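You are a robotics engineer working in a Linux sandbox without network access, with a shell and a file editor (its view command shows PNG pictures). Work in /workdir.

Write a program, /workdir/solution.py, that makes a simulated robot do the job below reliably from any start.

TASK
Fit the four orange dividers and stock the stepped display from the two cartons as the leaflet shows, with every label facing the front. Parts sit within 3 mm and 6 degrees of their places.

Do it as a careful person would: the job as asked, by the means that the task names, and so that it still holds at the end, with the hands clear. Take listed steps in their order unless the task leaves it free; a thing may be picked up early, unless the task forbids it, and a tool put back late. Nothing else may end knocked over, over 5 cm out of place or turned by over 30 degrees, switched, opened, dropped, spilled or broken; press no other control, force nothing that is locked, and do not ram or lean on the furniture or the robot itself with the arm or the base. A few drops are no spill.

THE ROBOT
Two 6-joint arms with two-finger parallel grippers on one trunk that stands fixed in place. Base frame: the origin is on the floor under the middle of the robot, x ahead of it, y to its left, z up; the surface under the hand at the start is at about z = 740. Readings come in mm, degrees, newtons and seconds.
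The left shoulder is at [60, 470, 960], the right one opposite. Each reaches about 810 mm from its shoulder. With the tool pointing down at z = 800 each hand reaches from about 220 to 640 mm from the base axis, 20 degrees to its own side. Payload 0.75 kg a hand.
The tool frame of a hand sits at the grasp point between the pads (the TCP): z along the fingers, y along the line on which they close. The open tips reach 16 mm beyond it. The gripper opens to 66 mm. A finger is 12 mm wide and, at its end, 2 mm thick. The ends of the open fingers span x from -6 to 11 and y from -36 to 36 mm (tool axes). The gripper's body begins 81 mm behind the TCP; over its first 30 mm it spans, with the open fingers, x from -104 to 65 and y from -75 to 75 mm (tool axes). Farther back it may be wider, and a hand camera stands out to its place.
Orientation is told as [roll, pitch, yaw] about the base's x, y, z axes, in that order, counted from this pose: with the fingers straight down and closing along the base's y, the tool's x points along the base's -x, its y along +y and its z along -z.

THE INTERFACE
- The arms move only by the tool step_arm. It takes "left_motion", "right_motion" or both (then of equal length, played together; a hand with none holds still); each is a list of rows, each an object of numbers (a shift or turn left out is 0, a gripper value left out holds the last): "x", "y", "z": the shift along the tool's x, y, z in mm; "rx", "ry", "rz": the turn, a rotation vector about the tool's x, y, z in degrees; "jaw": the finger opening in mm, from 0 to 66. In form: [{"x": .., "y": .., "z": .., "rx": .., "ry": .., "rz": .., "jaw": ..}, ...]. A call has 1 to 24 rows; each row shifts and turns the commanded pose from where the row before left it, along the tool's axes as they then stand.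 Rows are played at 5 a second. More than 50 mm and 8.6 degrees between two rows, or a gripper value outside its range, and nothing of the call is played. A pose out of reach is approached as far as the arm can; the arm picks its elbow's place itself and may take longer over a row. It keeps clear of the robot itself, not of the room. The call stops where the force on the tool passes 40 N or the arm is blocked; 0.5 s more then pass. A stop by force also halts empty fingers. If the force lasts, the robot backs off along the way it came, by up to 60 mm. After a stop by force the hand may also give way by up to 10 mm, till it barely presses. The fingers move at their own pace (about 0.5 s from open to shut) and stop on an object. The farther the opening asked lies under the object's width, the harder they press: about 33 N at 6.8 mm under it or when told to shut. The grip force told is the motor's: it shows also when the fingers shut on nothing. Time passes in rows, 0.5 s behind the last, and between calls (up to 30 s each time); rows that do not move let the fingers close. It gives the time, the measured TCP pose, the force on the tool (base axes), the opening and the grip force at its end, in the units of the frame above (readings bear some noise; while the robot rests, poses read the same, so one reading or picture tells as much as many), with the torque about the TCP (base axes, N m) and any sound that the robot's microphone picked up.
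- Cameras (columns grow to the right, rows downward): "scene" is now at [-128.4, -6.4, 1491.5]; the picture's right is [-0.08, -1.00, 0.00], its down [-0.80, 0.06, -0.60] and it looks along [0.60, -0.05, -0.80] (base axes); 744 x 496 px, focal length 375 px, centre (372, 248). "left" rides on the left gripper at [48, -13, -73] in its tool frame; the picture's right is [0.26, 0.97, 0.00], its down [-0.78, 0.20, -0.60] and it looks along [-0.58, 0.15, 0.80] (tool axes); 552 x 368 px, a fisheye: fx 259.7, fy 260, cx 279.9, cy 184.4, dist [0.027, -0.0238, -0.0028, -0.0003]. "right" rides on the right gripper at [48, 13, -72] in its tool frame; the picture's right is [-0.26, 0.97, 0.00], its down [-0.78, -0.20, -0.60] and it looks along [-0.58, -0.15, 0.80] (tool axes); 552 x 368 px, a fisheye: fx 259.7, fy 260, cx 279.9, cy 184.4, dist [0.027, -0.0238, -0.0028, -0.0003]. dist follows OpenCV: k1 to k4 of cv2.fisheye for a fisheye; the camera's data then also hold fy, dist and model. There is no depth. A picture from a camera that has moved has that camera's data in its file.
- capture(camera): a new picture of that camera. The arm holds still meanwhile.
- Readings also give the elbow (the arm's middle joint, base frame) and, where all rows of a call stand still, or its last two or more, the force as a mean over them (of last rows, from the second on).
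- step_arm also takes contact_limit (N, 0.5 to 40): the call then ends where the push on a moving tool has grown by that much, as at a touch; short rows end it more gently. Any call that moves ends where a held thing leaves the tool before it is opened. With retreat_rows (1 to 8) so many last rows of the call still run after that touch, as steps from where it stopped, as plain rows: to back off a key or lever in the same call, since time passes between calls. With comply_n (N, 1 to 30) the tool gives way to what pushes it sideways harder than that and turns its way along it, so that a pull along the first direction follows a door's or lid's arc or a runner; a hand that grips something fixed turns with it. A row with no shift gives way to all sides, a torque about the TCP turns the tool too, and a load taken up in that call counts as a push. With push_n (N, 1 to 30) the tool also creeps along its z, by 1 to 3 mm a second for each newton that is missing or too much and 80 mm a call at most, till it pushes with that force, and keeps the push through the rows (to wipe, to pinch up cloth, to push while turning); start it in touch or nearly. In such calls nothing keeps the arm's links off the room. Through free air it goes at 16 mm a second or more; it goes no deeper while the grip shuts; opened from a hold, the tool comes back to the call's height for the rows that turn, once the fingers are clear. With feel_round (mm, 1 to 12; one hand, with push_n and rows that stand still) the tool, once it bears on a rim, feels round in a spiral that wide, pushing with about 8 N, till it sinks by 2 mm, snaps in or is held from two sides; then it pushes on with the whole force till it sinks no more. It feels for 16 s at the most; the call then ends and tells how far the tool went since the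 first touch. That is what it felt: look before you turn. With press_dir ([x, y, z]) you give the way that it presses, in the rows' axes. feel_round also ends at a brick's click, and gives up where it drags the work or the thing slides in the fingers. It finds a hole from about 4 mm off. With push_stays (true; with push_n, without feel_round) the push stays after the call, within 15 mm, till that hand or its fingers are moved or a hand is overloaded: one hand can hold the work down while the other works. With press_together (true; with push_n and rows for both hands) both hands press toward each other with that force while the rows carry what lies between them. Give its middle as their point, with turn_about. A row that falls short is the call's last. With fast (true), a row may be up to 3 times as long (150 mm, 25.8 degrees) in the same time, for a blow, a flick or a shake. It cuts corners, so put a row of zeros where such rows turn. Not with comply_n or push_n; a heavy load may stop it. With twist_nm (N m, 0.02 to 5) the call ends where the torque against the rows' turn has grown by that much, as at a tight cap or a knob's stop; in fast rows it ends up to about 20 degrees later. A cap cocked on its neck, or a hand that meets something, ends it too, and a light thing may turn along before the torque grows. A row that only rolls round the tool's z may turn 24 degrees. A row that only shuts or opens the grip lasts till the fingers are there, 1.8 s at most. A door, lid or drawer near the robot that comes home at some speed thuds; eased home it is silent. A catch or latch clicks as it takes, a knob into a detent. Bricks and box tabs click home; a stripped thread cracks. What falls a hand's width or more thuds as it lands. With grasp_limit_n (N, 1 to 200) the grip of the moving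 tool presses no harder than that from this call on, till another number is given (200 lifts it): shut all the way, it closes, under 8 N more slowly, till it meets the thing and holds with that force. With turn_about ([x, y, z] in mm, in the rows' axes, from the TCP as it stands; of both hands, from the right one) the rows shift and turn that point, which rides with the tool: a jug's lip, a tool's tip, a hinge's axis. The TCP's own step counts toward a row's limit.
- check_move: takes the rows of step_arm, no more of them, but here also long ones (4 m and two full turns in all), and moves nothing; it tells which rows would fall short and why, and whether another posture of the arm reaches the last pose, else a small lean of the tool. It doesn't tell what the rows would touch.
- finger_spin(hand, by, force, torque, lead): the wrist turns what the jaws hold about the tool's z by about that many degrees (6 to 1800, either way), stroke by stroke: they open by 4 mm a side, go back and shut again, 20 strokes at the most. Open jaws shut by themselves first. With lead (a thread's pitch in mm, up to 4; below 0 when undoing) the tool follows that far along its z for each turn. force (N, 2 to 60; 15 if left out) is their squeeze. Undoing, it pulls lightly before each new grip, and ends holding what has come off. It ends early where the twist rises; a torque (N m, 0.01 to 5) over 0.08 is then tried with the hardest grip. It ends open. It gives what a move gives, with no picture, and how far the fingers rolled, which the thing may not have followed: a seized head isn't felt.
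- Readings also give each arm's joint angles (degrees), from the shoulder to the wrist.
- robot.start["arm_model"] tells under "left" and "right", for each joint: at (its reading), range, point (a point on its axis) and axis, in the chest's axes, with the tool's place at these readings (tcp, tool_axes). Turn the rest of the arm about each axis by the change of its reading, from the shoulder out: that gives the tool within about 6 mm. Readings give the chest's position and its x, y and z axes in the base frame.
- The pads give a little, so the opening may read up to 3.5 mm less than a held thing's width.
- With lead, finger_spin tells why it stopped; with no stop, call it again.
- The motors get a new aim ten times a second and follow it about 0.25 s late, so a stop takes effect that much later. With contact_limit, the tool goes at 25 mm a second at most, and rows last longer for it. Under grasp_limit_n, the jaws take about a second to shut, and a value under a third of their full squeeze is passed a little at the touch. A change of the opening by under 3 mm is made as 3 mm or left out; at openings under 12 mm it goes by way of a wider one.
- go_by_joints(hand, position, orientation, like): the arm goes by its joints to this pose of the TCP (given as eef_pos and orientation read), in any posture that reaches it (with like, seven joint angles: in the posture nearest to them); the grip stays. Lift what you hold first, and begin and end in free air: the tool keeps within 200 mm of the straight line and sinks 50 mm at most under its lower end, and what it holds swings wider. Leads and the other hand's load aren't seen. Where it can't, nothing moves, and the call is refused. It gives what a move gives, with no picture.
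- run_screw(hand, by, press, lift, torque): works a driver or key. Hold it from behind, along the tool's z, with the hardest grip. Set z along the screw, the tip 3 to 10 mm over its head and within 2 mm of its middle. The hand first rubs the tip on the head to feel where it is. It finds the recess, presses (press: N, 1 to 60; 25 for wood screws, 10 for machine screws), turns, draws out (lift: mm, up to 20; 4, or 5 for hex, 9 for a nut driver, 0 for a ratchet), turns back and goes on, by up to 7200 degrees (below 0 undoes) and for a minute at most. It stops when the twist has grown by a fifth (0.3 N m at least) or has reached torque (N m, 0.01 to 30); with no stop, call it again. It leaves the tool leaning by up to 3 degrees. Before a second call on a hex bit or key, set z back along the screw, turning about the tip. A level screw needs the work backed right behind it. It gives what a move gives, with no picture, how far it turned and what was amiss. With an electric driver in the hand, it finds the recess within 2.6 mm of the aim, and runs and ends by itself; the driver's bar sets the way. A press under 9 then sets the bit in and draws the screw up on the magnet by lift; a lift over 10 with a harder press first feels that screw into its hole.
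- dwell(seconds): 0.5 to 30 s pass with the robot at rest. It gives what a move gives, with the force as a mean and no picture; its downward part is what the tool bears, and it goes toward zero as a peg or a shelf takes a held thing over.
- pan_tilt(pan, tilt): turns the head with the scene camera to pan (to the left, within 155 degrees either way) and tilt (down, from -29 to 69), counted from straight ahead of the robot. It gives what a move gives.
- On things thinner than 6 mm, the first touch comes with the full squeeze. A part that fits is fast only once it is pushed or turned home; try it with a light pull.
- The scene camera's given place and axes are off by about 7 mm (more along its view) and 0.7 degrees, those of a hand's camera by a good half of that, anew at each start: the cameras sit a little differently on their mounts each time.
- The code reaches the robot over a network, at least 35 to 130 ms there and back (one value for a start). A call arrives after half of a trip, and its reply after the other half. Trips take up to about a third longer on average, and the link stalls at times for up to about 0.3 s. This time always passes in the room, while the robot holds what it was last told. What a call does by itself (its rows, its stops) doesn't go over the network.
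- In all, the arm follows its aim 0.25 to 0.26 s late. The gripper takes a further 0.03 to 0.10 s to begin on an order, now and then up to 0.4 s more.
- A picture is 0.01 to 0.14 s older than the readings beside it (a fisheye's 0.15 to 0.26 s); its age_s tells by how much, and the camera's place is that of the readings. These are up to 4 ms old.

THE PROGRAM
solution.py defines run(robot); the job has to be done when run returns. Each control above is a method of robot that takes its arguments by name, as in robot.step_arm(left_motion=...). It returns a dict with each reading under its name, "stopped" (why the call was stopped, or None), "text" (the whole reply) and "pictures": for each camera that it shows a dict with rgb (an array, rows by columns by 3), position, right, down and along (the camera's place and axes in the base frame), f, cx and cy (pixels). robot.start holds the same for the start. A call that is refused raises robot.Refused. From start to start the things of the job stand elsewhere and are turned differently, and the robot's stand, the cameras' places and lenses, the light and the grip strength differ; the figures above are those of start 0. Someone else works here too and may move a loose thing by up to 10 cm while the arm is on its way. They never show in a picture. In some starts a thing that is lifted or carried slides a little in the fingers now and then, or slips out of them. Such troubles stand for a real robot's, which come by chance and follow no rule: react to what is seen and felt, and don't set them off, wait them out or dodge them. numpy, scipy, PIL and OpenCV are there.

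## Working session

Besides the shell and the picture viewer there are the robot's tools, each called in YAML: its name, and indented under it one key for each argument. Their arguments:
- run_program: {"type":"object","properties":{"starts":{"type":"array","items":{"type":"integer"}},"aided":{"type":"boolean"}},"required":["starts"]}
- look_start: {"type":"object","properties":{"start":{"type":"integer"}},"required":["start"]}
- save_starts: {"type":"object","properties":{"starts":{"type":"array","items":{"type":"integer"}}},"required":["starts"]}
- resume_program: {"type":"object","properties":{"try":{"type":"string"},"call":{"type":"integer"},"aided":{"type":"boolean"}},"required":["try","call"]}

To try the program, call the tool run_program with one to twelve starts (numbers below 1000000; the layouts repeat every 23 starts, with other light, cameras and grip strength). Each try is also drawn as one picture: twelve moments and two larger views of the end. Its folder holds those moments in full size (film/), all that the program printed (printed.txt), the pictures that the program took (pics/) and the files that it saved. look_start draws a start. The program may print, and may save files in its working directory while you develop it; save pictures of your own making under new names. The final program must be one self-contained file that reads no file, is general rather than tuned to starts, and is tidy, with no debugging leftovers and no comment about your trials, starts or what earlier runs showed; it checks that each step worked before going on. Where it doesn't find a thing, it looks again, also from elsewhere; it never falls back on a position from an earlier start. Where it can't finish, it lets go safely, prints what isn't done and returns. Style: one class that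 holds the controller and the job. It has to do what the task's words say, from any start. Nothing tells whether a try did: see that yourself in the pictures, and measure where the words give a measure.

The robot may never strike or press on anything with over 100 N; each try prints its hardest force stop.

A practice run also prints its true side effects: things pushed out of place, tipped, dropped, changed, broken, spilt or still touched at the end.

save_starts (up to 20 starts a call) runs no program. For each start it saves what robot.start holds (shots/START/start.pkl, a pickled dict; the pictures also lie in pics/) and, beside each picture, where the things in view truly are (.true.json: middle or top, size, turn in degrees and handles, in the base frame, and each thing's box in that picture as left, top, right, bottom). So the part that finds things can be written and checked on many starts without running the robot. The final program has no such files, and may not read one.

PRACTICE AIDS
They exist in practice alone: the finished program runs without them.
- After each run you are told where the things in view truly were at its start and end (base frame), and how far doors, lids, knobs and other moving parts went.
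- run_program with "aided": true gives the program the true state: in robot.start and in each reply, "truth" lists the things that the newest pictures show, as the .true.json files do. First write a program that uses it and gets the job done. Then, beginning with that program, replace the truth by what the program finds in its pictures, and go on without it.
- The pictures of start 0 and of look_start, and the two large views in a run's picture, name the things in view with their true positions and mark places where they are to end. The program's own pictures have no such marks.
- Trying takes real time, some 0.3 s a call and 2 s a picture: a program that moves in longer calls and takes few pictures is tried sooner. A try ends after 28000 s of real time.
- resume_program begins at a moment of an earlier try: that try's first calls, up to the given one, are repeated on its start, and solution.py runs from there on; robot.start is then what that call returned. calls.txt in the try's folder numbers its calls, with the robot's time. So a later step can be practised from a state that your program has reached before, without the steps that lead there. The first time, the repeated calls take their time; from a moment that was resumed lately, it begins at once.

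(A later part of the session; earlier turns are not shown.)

View /workdir/w/a.png

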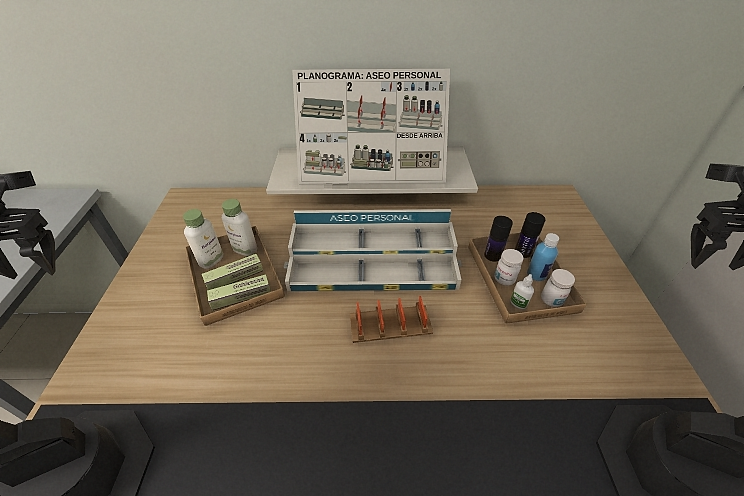

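```bash
cd /workdir/w; wc -l p[1-8]_*.py; cat p7_robot.py
```

```text
  177 p1_geom.py
   96 p2_models.py
   38 p2_sheet.py
   14 p2_tail.py
  156 p3_see.py
  241 p4_fit.py
  137 p4_survey.py
  113 p5_arm.py
   52 p6_plan.py
  301 p7_robot.py
  455 p8_job.py
 1780 total


# ------------------------------------------------------------------ the robot and its job

# What is calibrated: the display's x, y, z and heading, and for each arm its joints' offsets,
# their give under load and the camera's seat on the hand.
OWN = {'left': slice(4, 19), 'right': slice(19, 34)}
ERROR_SPREAD = np.array([15, 15, 2, 1.5] + [1, 1, 1, 2.5, 2.5, 2.5, 0.1, 0.2, 0.4, 4, 4, 4, 0.4, 0.4, 0.4] * 2)
SIGHTING_NOISE = np.diag(np.square([0.25, 0.25, 0.25, 0.06, 0.06, 0.06]))
# Views for the calibration: ahead of and beside the display's origin, height, azimuth inward, pitch.
CALIBRATION_VIEWS = ((-70, 130, 240, 10, 0), (-30, 40, 165, 0, 0), (20, 170, 180, 50, 0), (0, 0, 150, 40, 25),
                     (-70, 60, 125, -20, 15), (-50, 120, 120, 0, 40), (10, 50, 130, 70, 35), (-40, 20, 115, 0, 55))
# Views for the survey: x, y to the arm's side, height, azimuth outward, pitch.
SURVEY_VIEWS = ((350, 170, 1010, -35, -8), (460, 270, 1010, 40, 0), (520, 480, 1010, -40, 0))


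class Trouble(Exception):
    """A step did not work out."""


class Stocker:
    def __init__(self, robot):
        self.robot = robot
        self.arms = {hand: Record(bias=np.zeros(6), doubt=1, way=np.zeros(6), held=None, parked=False, lost=False)
                     for hand in SIDES}
        self.errors, self.sightings = np.zeros(len(ERROR_SPREAD)), []
        self.display = Record(shape=DISPLAY, pose=pose((520, 0, TABLE)))
        self.display_guess = self.display.pose
        self.things, self.places = [], []
        self.note(robot.start)
        for hand, arm in self.arms.items():
            arm.aim = arm.read
            arm.mount = inverse(arm.read) @ make_view(robot.start['pictures'][hand]).pose

    # -------------------------------------------------------------- where the hands truly are

    def note(self, reply):
        for hand, arm in self.arms.items():
            turn = Rotation.from_euler('xyz', reply[hand + '_orientation'], degrees=True).as_matrix()
            arm.read = pose(reply[hand + '_eef_pos'], turn * [-1, 1, -1])
            arm.jaw, arm.reply = reply[hand + '_grip_width'], {key: reply[hand + key] for key in ('_eef_pos', '_orientation', '_joint angles')}

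    def slack(self, hand, torques, errors):
        """True joint angles less the read ones."""
        own = errors[OWN[hand]]
        return own[:6] + torques * [0, own[6], own[7], own[8], own[8], 0]

    def tool(self, hand, read=None, errors=None):
        joints = joints_for(hand, self.arms[hand].read if read is None else read)
        torques = loads(chain(hand, joints))
        return chain(hand, joints + self.slack(hand, torques, self.errors if errors is None else errors))[-1]

    def misfit(self, sighting, errors):
        """How far a camera was seen to be from where the calibration puts it."""
        mount = nudged(self.arms[sighting.hand].mount, errors[OWN[sighting.hand]][9:])
        if sighting.read is None:
            return difference(mount, sighting.camera)
        display = nudged(self.display_guess, np.r_[errors[:3], 0, 0, errors[3]])
        return difference(self.tool(sighting.hand, sighting.read, errors) @ mount, display @ sighting.camera)

    def learn(self, hand, read, camera, evidence):
        """Adds a camera pose as seen against the display, or with no reading against the fingers."""
        sighting = Record(hand=hand, read=read, camera=camera,
                          weight=np.linalg.solve(np.eye(6) + evidence @ SIGHTING_NOISE, evidence))
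        self.sightings.append(sighting)
        for each in self.sightings if len(self.sightings) % 8 == 0 else [sighting]:
            now = self.misfit(each, self.errors)
            each.rates = np.zeros((6, len(self.errors)))
            for k in np.r_[:4, OWN[each.hand]]:
                each.rates[:, k] = (now - self.misfit(each, self.errors + 0.01 * np.eye(len(self.errors))[k])) / 0.01
        for _ in range(2):
            matrix, vector = np.diag(1 / ERROR_SPREAD ** 2), -self.errors / ERROR_SPREAD ** 2
            for each in self.sightings:
                off = self.misfit(each, self.errors)
                trust = 1 / (1 + off @ each.weight @ off / 30) if hasattr(each, 'settled') else 1
                matrix += trust * each.rates.T @ each.weight @ each.rates
                vector += trust * each.rates.T @ each.weight @ off
            self.errors = self.errors + np.linalg.solve(matrix, vector)
            sighting.settled = True
        self.display.pose = nudged(self.display_guess, np.r_[self.errors[:3], 0, 0, self.errors[3]])

    # -------------------------------------------------------------- pictures

    def fingers(self, hand, tool):
        return [Record(shape=form, pose=tool @ pose(Y * side * self.arms[hand].jaw / 2)) for side, form in FINGERS.items()]

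    def snap(self, hand):
        """A picture by the hand's camera, posed by the calibration."""
        view, arm = make_view(self.robot.capture(camera=hand)['pictures'][hand]), self.arms[hand]
        view.read, view.tool = arm.read, self.tool(hand)
        view.pose = view.guess = view.tool @ nudged(arm.mount, self.errors[OWN[hand]][9:])
        view.firm = firmness(0.8, 0.8, 0.8, 0.2, 0.2, 0.2)
        view.blockers = self.fingers(hand, view.tool)
        return view

    def sight_fingers(self, hand):
        view = self.snap(hand)
        view.pose = view.guess = inverse(view.tool) @ view.pose
        view.firm, view.blockers = firmness(5, 5, 5, 0.4, 0.4, 0.4), []
        fingers = self.fingers(hand, np.eye(4))
        shifts = spread(*[np.arange(-12, 12.1, 1.5)] * 3)
        scores = sum(edge_scores(view, one, [other], np.array([shifted(one.pose, -shift) for shift in shifts]), 4)
                     for one, other in (fingers, fingers[::-1]))
        view.pose = shifted(view.pose, shifts[scores.argmax()])
        fit([view], fingers, [], fingers, (8, 8, 8, 5, 5, 5, 3, 3, 3, 2, 2))
        if min(finger.match for finger in fingers) > 0.3:
            self.learn(hand, None, view.pose, view.evidence / 2)
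        return fingers

    def sight_display(self, hand):
        view = self.snap(hand)
        scenery, outcomes = self.obstacles(), []
        known = sum(s.hand == hand and s.read is not None for s in self.sightings)
        starts = [view.pose]
        if known < 3:
            eye, span = view.pose[:3, 3], np.linspace(-1, 1, 15) * (3 if known else 7)
            options = np.array([nudged(self.display.pose, np.r_[0, 0, 0, a, b, c], eye)
                                for a in span for b in span for c in span[::2]])
            starts += [self.display.pose @ inverse(option) @ view.pose for option in likely_displays(view, options)]
        for view.guess in starts:
            view.pose, view.firm = view.guess, firmness(8, 8, 8, 2, 2, 2)
            fit([view], [self.display], [], scenery, (9, 9, 6, 6, 3, 3, 2, 2))
            outcomes.append((self.display.match, view.pose, view.evidence))
        match, camera, evidence = max(outcomes, key=lambda outcome: outcome[0])
        if match > 0.45:
            self.learn(hand, view.read, inverse(self.display.pose) @ camera, evidence)
        return match

    # -------------------------------------------------------------- moving

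    def send(self, hand, aims, jaw=None, rest=0, **options):
        """Plays poses as the motors count them, then rests for some rows."""
        arm, rows = self.arms[hand], []
        for aim in aims:
            step = difference(arm.aim, aim)
            count = int(max(norm(step[:3]) / 49, norm(step[3:]) / 8.4)) + 1
            for _ in range(count):
                local = step.reshape(2, 3) @ arm.aim[:3, :3] / count
                rows.append(dict(zip(('x', 'y', 'z', 'rx', 'ry', 'rz'), local.ravel().tolist())))
                arm.aim = nudged(arm.aim, step / count)
        rows += [{'x': 0.0} for _ in range(rest if rows or rest else 1)]
        if jaw is not None:
            rows[0]['jaw'] = float(np.clip(jaw, 0, OPEN))
        for first in range(0, len(rows), 24):
            reply = self.robot.step_arm(**{hand + '_motion': rows[first:first + 24]}, **options)
            self.note(reply)
            if reply['stopped'] or 'out of reach' in reply['text']:
                arm.aim, arm.lost = arm.read, True
                print(reply['text'][:400])  # DEV
                raise Trouble(f"the {hand} arm stopped: {reply['stopped'] or 'out of reach'}")

    def follow(self, hand, path, jaw=None, rest=2, free=True):
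        """Takes the arm through true joint angles, leading each joint by what holds it back.

        What is left of the error after a move in free air goes into the lead of the next.
        """
        arm, aims, start = self.arms[hand], [], self.joints(hand)
        for before, joints in zip([start, *path], path):
            torques = loads(chain(hand, joints), arm.held.shape.weight if arm.held else 0)
            was, arm.way = arm.way, np.clip(arm.way + (joints - before) / 0.25, -1, 1)
            lead = drag(torques) * arm.way - sag(torques) - self.slack(hand, torques, self.errors) + arm.bias
            for aim in [before] * int(abs(arm.way[1] - was[1]) > 1.2) + [joints]:
                aims.append(chain(hand, np.clip(aim + lead, *COMMAND_RANGE))[-1])
        self.send(hand, aims, jaw, rest)
        arm.doubt = min(arm.doubt + 0.2 + np.abs(path[-1] - start).max() / 20, 2)
        if rest and free:
            gain = arm.doubt / (arm.doubt + 1)
            arm.bias = np.clip(arm.bias + gain * (path[-1] - self.joints(hand)), -3.5, 3.5)
            arm.doubt *= 1 - gain

    def glide(self, hand, *goals, stride=9, jaw=None, rest=2, free=True):
        """Takes the tool along straight lines."""
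        poses = [self.tool(hand)]
        for goal in goals:
            start, step = poses[-1], difference(poses[-1], goal)
            count = int(max(norm(step[:3]), 3 * norm(step[3:])) / stride) + 1
            poses += [between(start, goal, share) for share in np.arange(1, count + 1) / count]
        self.follow(hand, joints_for(hand, np.array(poses[1:])), jaw, rest, free)

    def strain(self, hand, tools):
        return strain(joints_for(hand, tools) - self.errors[OWN[hand]][:6])

    def joints(self, hand):
        return joints_for(hand, self.tool(hand))

    def obstacles(self, *but):
        shelf = Record(shape=FURNITURE, pose=self.display.pose)
        return [shelf, self.display] + [thing for thing in self.things if not any(thing is other for other in but)]

    def clearance(self, hand, joints, jaw, obstacles, load=None):
        """The least gap between the room and the arm with the thing that it carries."""
        frames = chain(hand, joints)
        points = arm_points(frames, jaw)
        if load is not None:
            points = np.vstack([points, carry(frames[-1] @ load.in_hand, load.shape.edge[::4])])
        return gaps(points, obstacles + [BASE]).min()

    def swing(self, hand, start, goal, gap_at, least):
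        """Joint angles from start to goal in steps that are the shorter the closer things are, and the risk."""
        shift = norm(chain(hand, goal)[-1][:3, 3] - chain(hand, start)[-1][:3, 3])
        length = max(shift, 4 * np.abs(goal - start).max(), 8 * np.abs(goal - start)[:2].max(), 1)
        path, share, risk = [], 0, 0
        while share < 1:
            gap = gap_at(start + share * (goal - start))
            stride = min(np.clip(0.8 * gap, 7, 32), 12 + share * length, 5 + 0.5 * (1 - share) * length)
            risk += stride * (40 * np.exp(-max(gap, -3) / 6) if gap > least else 1000)
            share = min(1, share + stride / length)
            path.append(start + share * (goal - start))
        return path, length + risk

    def travel(self, hand, goal, jaw=None, rest=2):
        """Takes the tool, and what it holds, to a pose by the clearest way."""
        arm, here = self.arms[hand], self.tool(hand)
        gap_at = partial(self.clearance, hand, jaw=max(jaw or 0, arm.jaw), obstacles=self.obstacles(arm.held), load=arm.held)
        steps = [Z * rise - X * back for rise in (0, 45, 95, 150, 230) for back in (0, 90) if rise or back]
        nodes = [here, goal]
        for end in (here, goal):
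            dodges = [(-25, 0, 25), (0, 25, 25), (0, -25, 25)] if gap_at(joints_for(hand, end)) < 8 else []
            nodes += [pulled_in(hand, shifted(end, step)) for step in steps + dodges]
        joints = joints_for(hand, np.array(nodes))
        least = min(3, gap_at(joints[0]), gap_at(joints[1])) - 2
        costs = 60 + norm(np.array(nodes)[:, None, :3, 3] - np.array(nodes)[:, :3, 3])
        costs[:, 2:][:, ~np.isfinite(self.strain(hand, np.array(nodes[2:])))] = np.inf
        paths = {}
        while (way := cheapest_way(costs)) and (fresh := [edge for edge in zip(way, way[1:]) if edge not in paths]):
            for a, b in fresh:
                paths[a, b], cost = self.swing(hand, joints[a], joints[b], gap_at, least)
                costs[a, b] = 60 + cost
        if not way or costs[way[:-1], way[1:]].sum() > 8000:
            raise Trouble(f'the {hand} hand has no clear way')
        arm.parked = False
        for edge in zip(way, way[1:]):
            self.follow(hand, paths[edge], jaw, rest if edge[1] == 1 else 0)

    def park(self, hand):
        """Takes the arm out of the way; there, after a stop, it is given a known aim again."""
        arm = self.arms[hand]
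        if not arm.parked:
            self.travel(hand, tool_pose((320, 590 * SIDES[hand], 1050), 0, 0), rest=0)
            arm.parked = True
        if arm.lost:
            arm.aim, arm.lost, arm.bias = arm.read, False, np.zeros(6)
            self.note(self.robot.go_by_joints(hand=hand, position=list(arm.reply['_eef_pos']), orientation=list(arm.reply['_orientation']),
                                              like=list(arm.reply['_joint angles'])))

    def visit(self, hand, goal, jaw=None):
        """Travels with the other arm out of the way, and comes to rest for a picture."""
        self.park('left' if hand == 'right' else 'right')
        self.travel(hand, goal, jaw, rest=3)

    # -------------------------------------------------------------- getting to know the place

    def overview(self):
        """A picture by the head's camera with both arms out of its way."""
        for hand in SIDES:
            self.park(hand)
        return make_view(self.robot.capture(camera='scene')['pictures']['scene'])

    def find_display(self):
        options = np.array([pose((x, y, TABLE), Z * turn) for x in range(420, 660, 3)
                            for y in range(-200, 201, 6) for turn in (-6, -3, 0, 3, 6)])
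        for pan, tilt in ((0, 44), (0, 52), (12, 44), (-12, 44)):
            self.robot.pan_tilt(pan=pan, tilt=tilt)
            view = self.overview()
            for option in likely_displays(view, options):
                display = Record(shape=DISPLAY, pose=option, guess=option, firm=firmness(30, 30, 0.01, 0.01, 0.01, 4))
                fit([steady(view)], [display], [display], [display], (5, 5, 3, 3, 2, 2))
                if display.match > getattr(self.display, 'match', 0.35):
                    self.display, self.display_guess = display, display.pose
            if hasattr(self.display, 'match'):
                return
        raise Trouble('the display is not in sight')

    def survey(self, close=True):
        """Finds everything that is not yet in its place, by the head's camera and, if close, by those of the hands."""
        view = self.overview()
        view.pose = view.guess = self.display.pose @ inverse(self.display_guess) @ view.pose
        view.firm, views = firmness(12, 12, 12, 1, 1, 1), [view]
        self.things, wanted = [thing for thing in self.things if thing.home], list(STOCK)
        fit(views, [self.display], [], self.obstacles(), (5, 5, 3, 3, 2, 2))
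        for hand, side in SIDES.items() if close else ():
            for x, y, z, azimuth, pitch in SURVEY_VIEWS:
                self.visit(hand, pulled_in(hand, tool_pose((x, y * side, z), azimuth * side, pitch)), OPEN)
                views.append(self.snap(hand))
        for thing in self.things:
            wanted.remove(thing.shape)
        self.things += find_things(views, wanted, self.obstacles())
        for place in self.places:
            place.thing = place.thing if place.thing in self.things else None

    def calibrate(self, hand):
        side = SIDES[hand]
        self.travel(hand, tool_pose((340, 200 * side, 1020), -20 * side, -10))
        for jaw in (OPEN, 40, 14):
            self.send(hand, [], jaw, rest=2)
            self.sight_fingers(hand)
        for ahead, beside, height, azimuth, pitch in CALIBRATION_VIEWS:
            spot = self.display.pose @ tool_pose((ahead, beside * side, height), -azimuth * side, pitch)
            self.travel(hand, pulled_in(hand, spot), jaw=OPEN, rest=3)
            self.sight_display(hand)
        self.park(hand)
```

```bash
cd /workdir/w; cat p8_job.py
```

```text
    # -------------------------------------------------------------- looking at a thing

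    def on_display(self, thing):
        spot = carry(inverse(self.display.pose), thing.pose[:3, 3])
        return np.all((DISPLAY.low < spot)[:2] & (spot < DISPLAY.high)[:2])

    def surroundings(self, thing):
        """What may hide a standing thing; the slots of the rest are not known exactly enough to tell what they hide."""
        if thing.shape is not DIVIDER or self.on_display(thing):
            return self.obstacles(thing)
        return self.obstacles(thing) + [Record(shape=COLLAR, pose=pose((*thing.pose[:2, 3], self.display.pose[2, 3]), Z * heading(thing.pose)))]

    def stances(self, thing):
        """The poses in which to look for a thing; a divider may rest on the rim of its slot with one end or both."""
        for place in self.places:
            slot = self.display.pose @ place.pose
            if thing.shape is place.shape is DIVIDER and norm(slot[:3, 3] - thing.pose[:3, 3]) < 25:
                return [slot @ pose((x, 0, z), Y * turn) for x, z, turn in ((0, 0, 0), (3, 6, -11), (-3, 6, 11), (0, 12, 0))]
        return [thing.pose]

    def look(self, hand, thing, span, any_heading=False):
        """Finds a standing thing in a new picture; gives the fit, or None if it is not where it was thought to be."""
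        view = self.snap(hand)
        shelved = self.on_display(thing)
        if shelved:
            fit([view], [self.display], [], self.obstacles(), (6, 4, 3, 2, 2))
        rise = 0.4 if shelved and thing.shape is not DIVIDER else 2.5
        found = max((locate(view, Record(shape=thing.shape, pose=stance), self.surroundings(thing), span, rise, any_heading)
                     for stance in self.stances(thing)), key=lambda trial: trial.match)
        if found.label < 0.85 if thing.shape is BOX else found.match < 0.43 and found.label < 0.65:
            return None
        if any_heading:
            thing.known = found.label > 0.6 or not thing.shape.labels
        thing.pose = found.pose
        if thing.shape.period == 180 or thing.shape is CAN and any_heading:
            toward = thing.pose[:3, 3] - shoulder(hand)
            if (thing.pose[:3, 0] @ toward if thing.shape is CAN else thing.pose[0, 0]) < 0:
                thing.pose = turned(thing.pose, 180)
        return found

    def viewpoints(self, thing):
        """Hands and poses from which to see a thing, each with its cost and the spots on the thing that it sees."""
        form, scenery = thing.shape, self.obstacles()
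        sides = ring(np.arange(0, 360, 15), 1, 1)
        spots = np.array([(*side * form.high[:2], form.high[2] * share) for side in sides for share in (0.2, 0.35, 0.5)])
        normals = np.repeat(np.c_[sides, np.zeros(len(sides))], 3, 0)
        if form is BOX:
            spots[::3, 2], normals[::3] = form.high[2], Z
        elif form is DIVIDER:
            spots[:, 2], normals = spots[:, 2] + 20, np.sign(normals.round(3)) * Y
        spots, normals = carry(thing.pose, spots), normals @ thing.pose[:3, :3].T
        middle, out = carry(thing.pose, form.middle), []
        for hand, mount in MOUNTS.items():
            for azimuth, pitch, distance in spread(range(-100, 101, 20), (-10, 0, 12, 28, 44), (150, 185, 220)):
                tool = tool_pose((0, 0, 0), azimuth, pitch)
                eye = middle - distance * (tool @ mount)[:3, 2]
                tool = shifted(tool, eye - (tool @ mount)[:3, 3])
                cost = self.strain(hand, tool) / 4 + distance / 300 + max(0, pitch - 12) / 25 + 0.2 * self.arms[hand].parked
                if np.isfinite(cost):
                    facing = (normals * unit(eye - spots)).sum(1) > 0.35
                    clear = cast(eye, unit(spots - eye), scenery)[0] > norm(spots - eye) - 8
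                    out.append(Record(hand=hand, tool=tool, cost=cost, sees=facing & clear))
        return out, 1 - 0.6 * normals[:, 0]

    def inspect(self, thing, span=15):
        """Looks at a thing from above and from several sides, till its place and its front are known."""
        options, interest = self.viewpoints(thing)
        seen = False
        for turn in range(5):
            options.sort(key=lambda option: option.cost - 1.5 * (option.sees @ interest / 20) ** 0.5)
            while options and self.clearance(options[0].hand, joints_for(options[0].hand, options[0].tool),
                                             OPEN, self.obstacles()) < 16:
                options.pop(0)
            if not options or turn == 3 and not seen:
                break
            best = options.pop(0)
            self.visit(best.hand, best.tool, OPEN)
            found = self.look(best.hand, thing, 7 if seen else span + 7 * turn, any_heading=not thing.known)
            seen = seen or bool(found)
            if found and thing.known and (found.label > 0.5 or thing.shape not in ROUND):
                break
            interest = interest * np.where(best.sees, 0.15, 1)
        if not seen:
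            raise Trouble(f'the {thing.shape.name} is not where it was')

    def watch_load(self, hand):
        """Sees how the held thing sits in the fingers, against a portrait that is taken while it still stands."""
        thing, view = self.arms[hand].held, self.snap(hand)
        thing.pose, scenery = view.tool @ thing.in_hand, self.obstacles(thing)
        if self.on_display(thing):
            fit([view], [self.display], [], scenery + [thing], (6, 4, 3, 2, 2))
        if thing.portrait is None:
            thing.pose = fit_held(view, thing.shape, thing.pose, carry(view.tool, thing.grasp.contact), scenery,
                                  (0.1, 0.5, 0.1, 1, 0.05, 1 if thing.shape in (BOX, DIVIDER) else 0.1), (9, 6, 6, 4, 3, 3)).pose
            thing.portrait = portrait(view, thing, scenery)
        else:
            thing.pose = view.pose @ inverse(thing.camera) @ thing.in_hand
            thing.pose = locate_held(view, thing, scenery).pose
        thing.camera, thing.in_hand = inverse(view.tool) @ view.pose, inverse(view.tool) @ thing.pose

    # -------------------------------------------------------------- planning

    def stations(self, thing):
        """Poses on the free table at which a thing can be set down and taken anew."""
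        spots = [(x, y, self.display.pose[2, 3]) for x in (280, 340, 400) for y in range(-300, 301, 75)]
        others = [self.display] + self.obstacles(thing)[2:]
        spots = [spot for spot in spots if gaps(spot + Z[None] * 10, others, 200)[0] > 45 + norm(thing.shape.high[:2])]
        return [] if thing.shape is DIVIDER else [pose(spot, Z * turn) for spot in spots for turn in range(-180, 180, 20)]

    def in_the_way(self, thing, frame):
        """The goods and dividers that a thing would overlap at this pose."""
        points = carry(frame, np.vstack([thing.shape.edge, thing.shape.edge / 2 + thing.shape.middle / 2]))
        return [other for other in self.obstacles(thing) if other.shape in GOODS and gaps(points, [other]).min() < -3]

    def room(self, hand, thing, tool, grasp, jaw):
        """The least gap between the hand and other things as it comes to a thing or leaves it."""
        poses = np.array([tool, backed(tool, grasp, STAND_OFF / 2), backed(tool, grasp), shifted(tool, Z * LIFT / 2)])
        return min(self.clearance(hand, joints, jaw, self.obstacles(thing)) for joints in joints_for(hand, poses))

    def opening(self, hand, thing, tool, grasp):
        """The opening that keeps the fingers farthest from both the thing and its neighbours."""
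        jaws = np.minimum(grasp.width + np.array([10, 14, 18, 24]), OPEN)
        return max(jaws, key=lambda jaw: min((jaw - grasp.width) / 2, self.room(hand, thing, tool, grasp, jaw) + jaw / 100))

    def plan(self, thing, goal, direct=True):
        """The first leg of the cheapest way to take a thing to its goal, directly or by a station on the table."""
        form = thing.shape
        frames = np.array([thing.pose, goal] + self.stations(thing))
        options = [(hand, grasp) for hand in SIDES for grasp in form.grasps]
        costs = np.full((len(frames), len(options)), np.inf)
        for rows in (slice(2), slice(2, None)):
            for hand, columns in zip(SIDES, np.split(np.arange(len(options)), 2)):
                useful = np.isfinite(costs[:2, columns]).any(0) | (rows.stop == 2)
                strains = self.strain(hand, frames[rows, None, None] @ form.tools[useful]) @ (1, 0.25, 0.25)
                costs[rows, columns[useful]] = strains + np.array([grasp.cost / 2 for grasp in form.grasps])[useful]
        useful = np.flatnonzero(np.isfinite(costs[:2]).any(0))
        if direct and self.in_the_way(thing, goal):
            return None
        options, costs, checked = [options[k] for k in useful], costs[:, useful], set()
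        while options:
            first, second = costs[0] + costs[1:], costs[1] + costs[1:]
            totals = first.min(1) + np.r_[0 if direct else np.inf, second[1:].min(1) + 1.5]
            best = totals.argmin()
            if not np.isfinite(totals[best]):
                break
            there, onward = first[best].argmin(), second[best].argmin()
            fresh = {(0, there), (best + 1, there)} | ({(best + 1, onward), (1, onward)} if best else set())
            if fresh <= checked:
                hand, grasp = options[there]
                return Record(thing=thing, hand=hand, grasp=grasp, target=frames[best + 1], last=not best, cost=totals[best])
            for row, column in fresh - checked:
                hand, grasp = options[column]
                gap = self.room(hand, thing, frames[row] @ grasp.tool, grasp, grasp.width + 11)
                costs[row, column] += np.inf if gap < 0.5 else max(0, 11 - gap) ** 2 / 35 + 3 * max(0, 3 - gap)
            checked |= fresh
        return None

    # -------------------------------------------------------------- taking and setting down

    def pick(self, hand, thing, grasp):
        arm, form = self.arms[hand], thing.shape
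        tool = thing.pose @ grasp.tool
        self.visit(hand, backed(tool, grasp), self.opening(hand, thing, tool, grasp))
        if not self.look(hand, thing, 7):
            raise Trouble(f'the {form.name} is not where it was')
        tool = thing.pose @ grasp.tool
        self.glide(hand, backed(tool, grasp, 0.6 * STAND_OFF), stride=7)
        for again in range(4):
            self.glide(hand, backed(tool, grasp, 8), tool, stride=5 if again else 8)
            miss = difference(self.tool(hand), tool)[:3] @ tool[:3, :3]
            self.trace('reach', miss.round(1))  # DEV
            if np.all(np.abs(miss) < (2.5, 1.5, 2.5)):
                break
        self.send(hand, [], 0, rest=7, grasp_limit_n=form.squeeze)
        if abs(arm.jaw - grasp.width + 1.5) > (6 if grasp.width > 10 else 2.2):
            raise Trouble(f'the fingers closed to {arm.jaw} mm on the {form.name}')
        here = self.tool(hand)
        arm.held, thing.in_hand = thing, inverse(here) @ thing.pose
        thing.in_hand[1, 3] -= carry(thing.in_hand @ grasp.tool, grasp.contact)[1]
        thing.grasp, thing.origin, thing.portrait = grasp, thing.pose, None
        self.watch_load(hand)

    def holding(self, hand, grasp, target):
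        """The tool pose that sets the held thing upright on the target, or leaning where the hand has no room for that."""
        thing, planned = self.arms[hand].held, target @ grasp.tool
        exact, jaw = target @ inverse(thing.in_hand), self.arms[hand].jaw + 10
        wanted = min(self.room(hand, thing, planned, grasp, jaw) - 2, 6)
        for share in (0, 0.25, 0.5, 0.75, 1):
            tool = nudged(exact, np.r_[0, 0, 0, share * difference(exact, planned)[3:]], target[:3, 3])
            tool[2, 3] += target[2, 3] - foot(thing.shape, tool @ thing.in_hand)[2]
            if np.isfinite(self.strain(hand, tool)) and self.room(hand, thing, tool, grasp, jaw) > wanted:
                break
        return tool

    def miss(self, hand, target):
        """How far the foot of the held thing is from the target."""
        thing = self.arms[hand].held
        return target[:3, 3] - foot(thing.shape, self.tool(hand) @ thing.in_hand)

    def put(self, hand, grasp, target, tolerance):
        """Lowers the held thing again and again, till it is seen to hang just over the target; there it lets go."""
        thing = self.arms[hand].held
        far = norm(difference(self.tool(hand) @ thing.in_hand, target)) > 10
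        if thing.shape is DIVIDER:
            return (self.insert if far or lean(target) < 3 else self.shove)(hand, grasp, target)
        if far:
            self.bring(hand, target @ grasp.tool, LIFT)
            self.glide(hand, shifted(self.holding(hand, grasp, target), Z * 14))
        over = shifted(target, Z * 1.2)
        tool = self.holding(hand, grasp, over)

        def within(slack):
            miss = self.miss(hand, over)
            self.trace('hop', miss.round(1), difference(self.tool(hand), tool)[3:].round(1))  # DEV
            return norm(miss[:2]) < tolerance + slack and abs(miss[2]) < 1.1 + tolerance / 8 + slack

        for hop in range(30):
            self.glide(hand, shifted(tool, Z * 7), tool, stride=4.6)
            if within(0.06 * hop) or hop % 4 == 3:
                self.send(hand, [], rest=1)
                self.watch_load(hand)
                if within(0.06 * hop + 0.4):
                    return self.release(hand, grasp, target)
                tool = self.holding(hand, grasp, over)
        raise Trouble(f'the {thing.shape.name} cannot be set down')

    def bring(self, hand, tool, height):
        """Lifts the held thing as far as there is room, carries it to so high over a pose of the tool, and looks at it."""
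        arm, here = self.arms[hand], self.tool(hand)
        rest = arm.held.origin[2, 3] + LIFT - (here @ arm.held.in_hand)[2, 3]
        if rest > 10:
            stages = [raised(hand, here, rest * share) for share in (1 / 3, 2 / 3, 1)]
            room = [min(self.clearance(hand, joints_for(hand, stage), arm.jaw, self.obstacles(arm.held), arm.held), 4)
                    for stage in stages]
            self.glide(hand, stages[np.argmax(room + np.arange(3))], rest=0)
        self.visit(hand, pulled_in(hand, shifted(tool, Z * height)))
        self.watch_load(hand)

    def insert(self, hand, grasp, target):
        """Takes a divider to its slot, lowers it and works it to and fro till it sinks in."""
        thing = self.arms[hand].held
        for _ in range(3):
            self.bring(hand, target @ grasp.tool, LIFT + 20)
            swing = difference(inverse(grasp.tool), thing.in_hand)[4]
            if swing < 14:
                break
            self.tip_back(hand, grasp, swing)
        self.glide(hand, shifted(self.holding(hand, grasp, target), Z * (SLOT_DEPTH + 14)), rest=3)
        self.watch_load(hand)
        tool, offset = self.holding(hand, grasp, target), np.zeros(3)
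        self.glide(hand, shifted(tool, Z * (SLOT_DEPTH + 6)), stride=4, free=False)
        for hop in range(14):
            rises = SLOT_DEPTH + np.array([7, 2, -7][hop == 0:])
            self.glide(hand, *(shifted(tool, offset + Z * rise) for rise in rises), stride=4.6, free=False)
            miss = self.miss(hand, target)
            self.trace('hop', miss.round(1), difference(self.tool(hand), tool)[3:].round(1))  # DEV
            if -miss[2] < SLOT_DEPTH - 3 or hop % 3 == 2:
                sways = (0,) if hop < 2 else (0, 4, -5, 0)
                self.glide(hand, *(shifted(tool, offset / 2 + sway * target[:3, 0] - Z * 4) for sway in sways),
                           stride=4, rest=3, free=False)
                self.trace('seat', self.miss(hand, target).round(1))  # DEV
                if self.miss(hand, target)[2] > -4:
                    self.watch_load(hand)
                    return self.shove(hand, grasp, self.settled(thing))
            offset[:2] = np.clip(offset + 0.5 * miss, -4, 4)[:2]
        raise Trouble('the divider does not go into its slot')

    def settled(self, thing):
        """A divider's pose moved along its slot toward the lower end, if the other end rests on the slot's rim."""
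        slope = thing.pose[2, 0]
        return shifted(thing.pose, -7 * np.sign(slope) * (abs(slope) > 0.06) * self.display.pose[:3, 0])

    def shove(self, hand, grasp, target):
        """Slides the held divider along its slot to the target, and lets it drop in."""
        tool = target @ inverse(self.arms[hand].held.in_hand)
        if norm(difference(self.tool(hand), tool)) > 3:
            self.glide(hand, tool, stride=3, free=False)
        self.release(hand, grasp, target)

    def tip_back(self, hand, grasp, swing):
        """Draws a divider that has swung nose down over the lip of the back tier, which turns it back in the fingers."""
        thing, strokes = self.arms[hand].held, []
        pivot = carry(inverse(thing.in_hand), grasp.contact)
        for y in (-170, -90, -47, -5, 70, 120, 170):
            lip = self.display.pose @ pose((BACK_LIP[0], y, BACK_LIP[1]))
            frames = [lip @ pose(turn=Y * angle) @ pose(-24 * X) for angle in np.linspace(swing, 0, 8)]
            tools = np.array([pose(carry(frame, pivot), (lip @ grasp.tool)[:3, :3]) @ pose(-grasp.contact) for frame in frames])
            gap = min(self.clearance(hand, joints, 4, self.obstacles(thing)) for joints in joints_for(hand, tools))
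            if gap > 5 and not self.in_the_way(thing, frames[-1]):
                strokes.append((self.strain(hand, tools).max(), y, tools, frames[-1]))
        if not strokes or not np.isfinite(min(strokes)[0]):
            raise Trouble('the divider has swung round in the fingers')
        tools, level = min(strokes)[2:]
        self.visit(hand, pulled_in(hand, shifted(tools[0], 25 * X + 30 * Z)))
        self.glide(hand, shifted(tools[0], 25 * X + 2 * Z), *tools, shifted(tools[-1], -3 * Z), stride=4, free=False)
        thing.in_hand = inverse(tools[-1]) @ level

    def release(self, hand, grasp, target):
        arm = self.arms[hand]
        thing, here = arm.held, self.tool(hand)
        left_at = here @ thing.in_hand
        thing.pose = pose((*left_at[:2, 3], target[2, 3]), Z * heading(left_at))
        self.send(hand, [], self.opening(hand, thing, here, grasp), rest=3)
        arm.held = None
        self.glide(hand, backed(here, grasp), rest=3)

    # -------------------------------------------------------------- the job

    def is_home(self, thing, place, tolerance):
        """Whether a thing is within so many millimetres and twice as many degrees of a place; a slot guides its divider."""
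        off = difference(self.display.pose @ place.pose, thing.pose)
        if thing.shape is DIVIDER:
            return norm(off[:2]) < 3.5 and abs(off[2]) < 2.5 and abs(thing.pose[2, 0]) < 0.06 and abs(thing.pose[1, 0]) < 0.1
        return norm(off[:2]) < tolerance and abs(off[2]) < 3 and abs(off[5]) < 2 * tolerance

    def choose(self, place):
        """Gives the place one of the free things of its kind, so that the others can reach their places too."""
        places = [other for other in self.places if other.shape is place.shape and other.thing is None]
        taken = [other.thing for other in self.places]
        free = [thing for thing in self.things if thing.shape is place.shape and thing not in taken]
        if not free:
            raise Trouble(f'no {place.shape.name} is in sight')
        costs = np.zeros((len(places), len(free)))
        for row, column in np.ndindex(costs.shape if len(free) > 1 else (0, 0)):
            goal = self.display.pose @ places[row].pose
            leg = self.plan(free[column], goal)
            cost = 0 if norm(free[column].pose[:3, 3] - goal[:3, 3]) < 25 else 5 + (leg.cost if leg else 30)
            costs[row, column] = 1.5 * cost - 200 if places[row] is place else cost
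        pairs = dict(zip(*linear_sum_assignment(costs)))
        place.thing = free[pairs[places.index(place)]]

    def make_room(self, thing, goal):
        """Plans to set aside what takes up a thing's goal, lies on the thing or keeps the hand from it."""
        near = [other for other in self.obstacles(thing) if other.shape in GOODS and not other.home
                and norm(other.pose[:2, 3] - thing.pose[:2, 3]) < 150]
        near.sort(key=lambda other: other.pose[0, 3] / 2 + norm(other.pose[:2, 3] - thing.pose[:2, 3]) - other.shape.high[2])
        for other in self.in_the_way(thing, goal) + self.in_the_way(thing, shifted(thing.pose, 10 * Z)) + near:
            place = next(place for place in self.places[::-1] if place.shape is other.shape and place.thing in (None, other))
            other.home = False
            if not other.known:
                self.inspect(other)
            if leg := self.plan(other, self.display.pose @ place.pose, direct=False):
                return leg
        raise Trouble(f'the {thing.shape.name} cannot be brought to its place')

    def fill(self, place):
        """Brings a thing to the place, and takes it up again till it is seen to stand there exactly."""
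        if place.thing is None:
            self.choose(place)
        thing, correction, misses = place.thing, np.zeros(6), 0
        for _ in range(10):
            if not thing.known:
                self.inspect(thing)
            if self.is_home(thing, place, min(1.2 + 0.2 * misses, 2.3)):
                thing.home = True
                return
            goal = self.display.pose @ place.pose
            close = thing.shape is not DIVIDER and norm(difference(thing.pose, goal)) < 10
            caught = thing.shape is DIVIDER and abs(thing.pose[2, 0]) > 0.06 and norm(difference(thing.pose, goal)[:3]) < 15
            leg = (caught and misses < 3 and self.plan(thing, self.settled(thing))
                   or self.plan(thing, nudged(goal, correction)) or self.make_room(thing, goal))
            self.trace('leg', leg)  # DEV
            self.pick(leg.hand, leg.thing, leg.grasp)
            self.put(leg.hand, leg.grasp, leg.target, 0.7 if leg.last else 6)
            if leg.last:
                self.inspect(thing, 7)
                correction += close * np.clip(difference(thing.pose, goal), -3, 3) * [0.4, 0.4, 0, 0, 0, 0.4]
                misses += 1
        raise Trouble(f'the {place.shape.name} does not stay in its place')

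    def list_places(self):
        """The places in the leaflet's order, and within each of its steps the farthest first."""
        def distance(place):
            return min(norm((self.display.pose @ place.pose)[:2, 3] - shoulder(hand)[:2]) for hand in SIDES)

        steps = [[Record(shape=form, pose=pose(spot), thing=None, troubles=0) for form, *spot in step] for step in STEPS]
        self.places = [place for step in steps for place in sorted(step, key=distance, reverse=True)]

    def open_places(self):
        return [place for place in self.places if not (place.thing and place.thing.home)]

    def recheck(self):
        """Looks once more at everything in the display that nothing lies on."""
        for place in self.places:
            covered = any(np.allclose(other.pose[:3, 3], place.pose[:3, 3] + Z * BOX.high[2], atol=1) for other in self.places)
            if place.thing and place.thing.home and not covered:
                place.thing.home = False
                self.inspect(place.thing, 7)
                place.thing.home = self.is_home(place.thing, place, 2.6)

    def grips(self, hand):
        """Whether the thing that the hand took is still between its fingers."""
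        arm = self.arms[hand]
        return arm.held and arm.jaw > (0.6 * arm.held.grasp.width if arm.held.shape is not DIVIDER else 1.2)

    def let_go(self, hand):
        """Puts what the hand still holds back, or else on the table, and takes the hand clear."""
        arm = self.arms[hand]
        thing = arm.held
        for attempt in range(4):
            if self.grips(hand):
                spare = sorted(self.stations(thing), key=lambda spot: self.strain(hand, spot @ thing.grasp.tool))
                with suppress(Trouble):
                    self.glide(hand, raised(hand, self.tool(hand), 25), free=False)
                    self.put(hand, thing.grasp, spare[0] if spare and attempt else thing.origin, 6)
        if self.grips(hand):
            with suppress(Trouble):
                self.send(hand, [shifted(arm.aim, -Z * depth) for depth in range(10, 250, 10)], contact_limit=8)
        if not arm.parked:
            if arm.held:
                self.things.remove(thing)
            here, arm.held = self.tool(hand), None
            self.send(hand, [], min(max(arm.jaw + 12, 30), OPEN), rest=3)
            if self.clearance(hand, self.joints(hand), arm.jaw, self.obstacles()) < 40:
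                with suppress(Trouble):
                    self.glide(hand, raised(hand, here @ pose(-20 * Z), 30), free=False)
        self.park(hand)

    def work(self):
        """Fills the places in their order; after any trouble it frees the hands and surveys the table anew."""
        checked = fresh = False
        for _ in range(60):
            waiting = [place for place in self.open_places() if place.troubles < 5]
            if not waiting and checked:
                return
            try:
                if not fresh:
                    for hand in SIDES:
                        self.let_go(hand)
                    self.survey()
                    fresh = True
                if waiting:
                    checked = False
                    self.fill(waiting[0])
                else:
                    self.recheck()
                    checked = True
            except Trouble as trouble:
                print(f'Looking again: {trouble}.')
                fresh = False
                for place in waiting[:1]:
                    place.troubles += 1

    def run(self):
        self.find_display()
        self.survey(close=False)
        for hand in SIDES:
            self.calibrate(hand)
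        self.list_places()
        self.work()
        for hand in SIDES:
            self.let_go(hand)
        for place in self.open_places():
            print(f'Not done: the {place.shape.name} at {place.pose[:2, 3]} in the display.')
```

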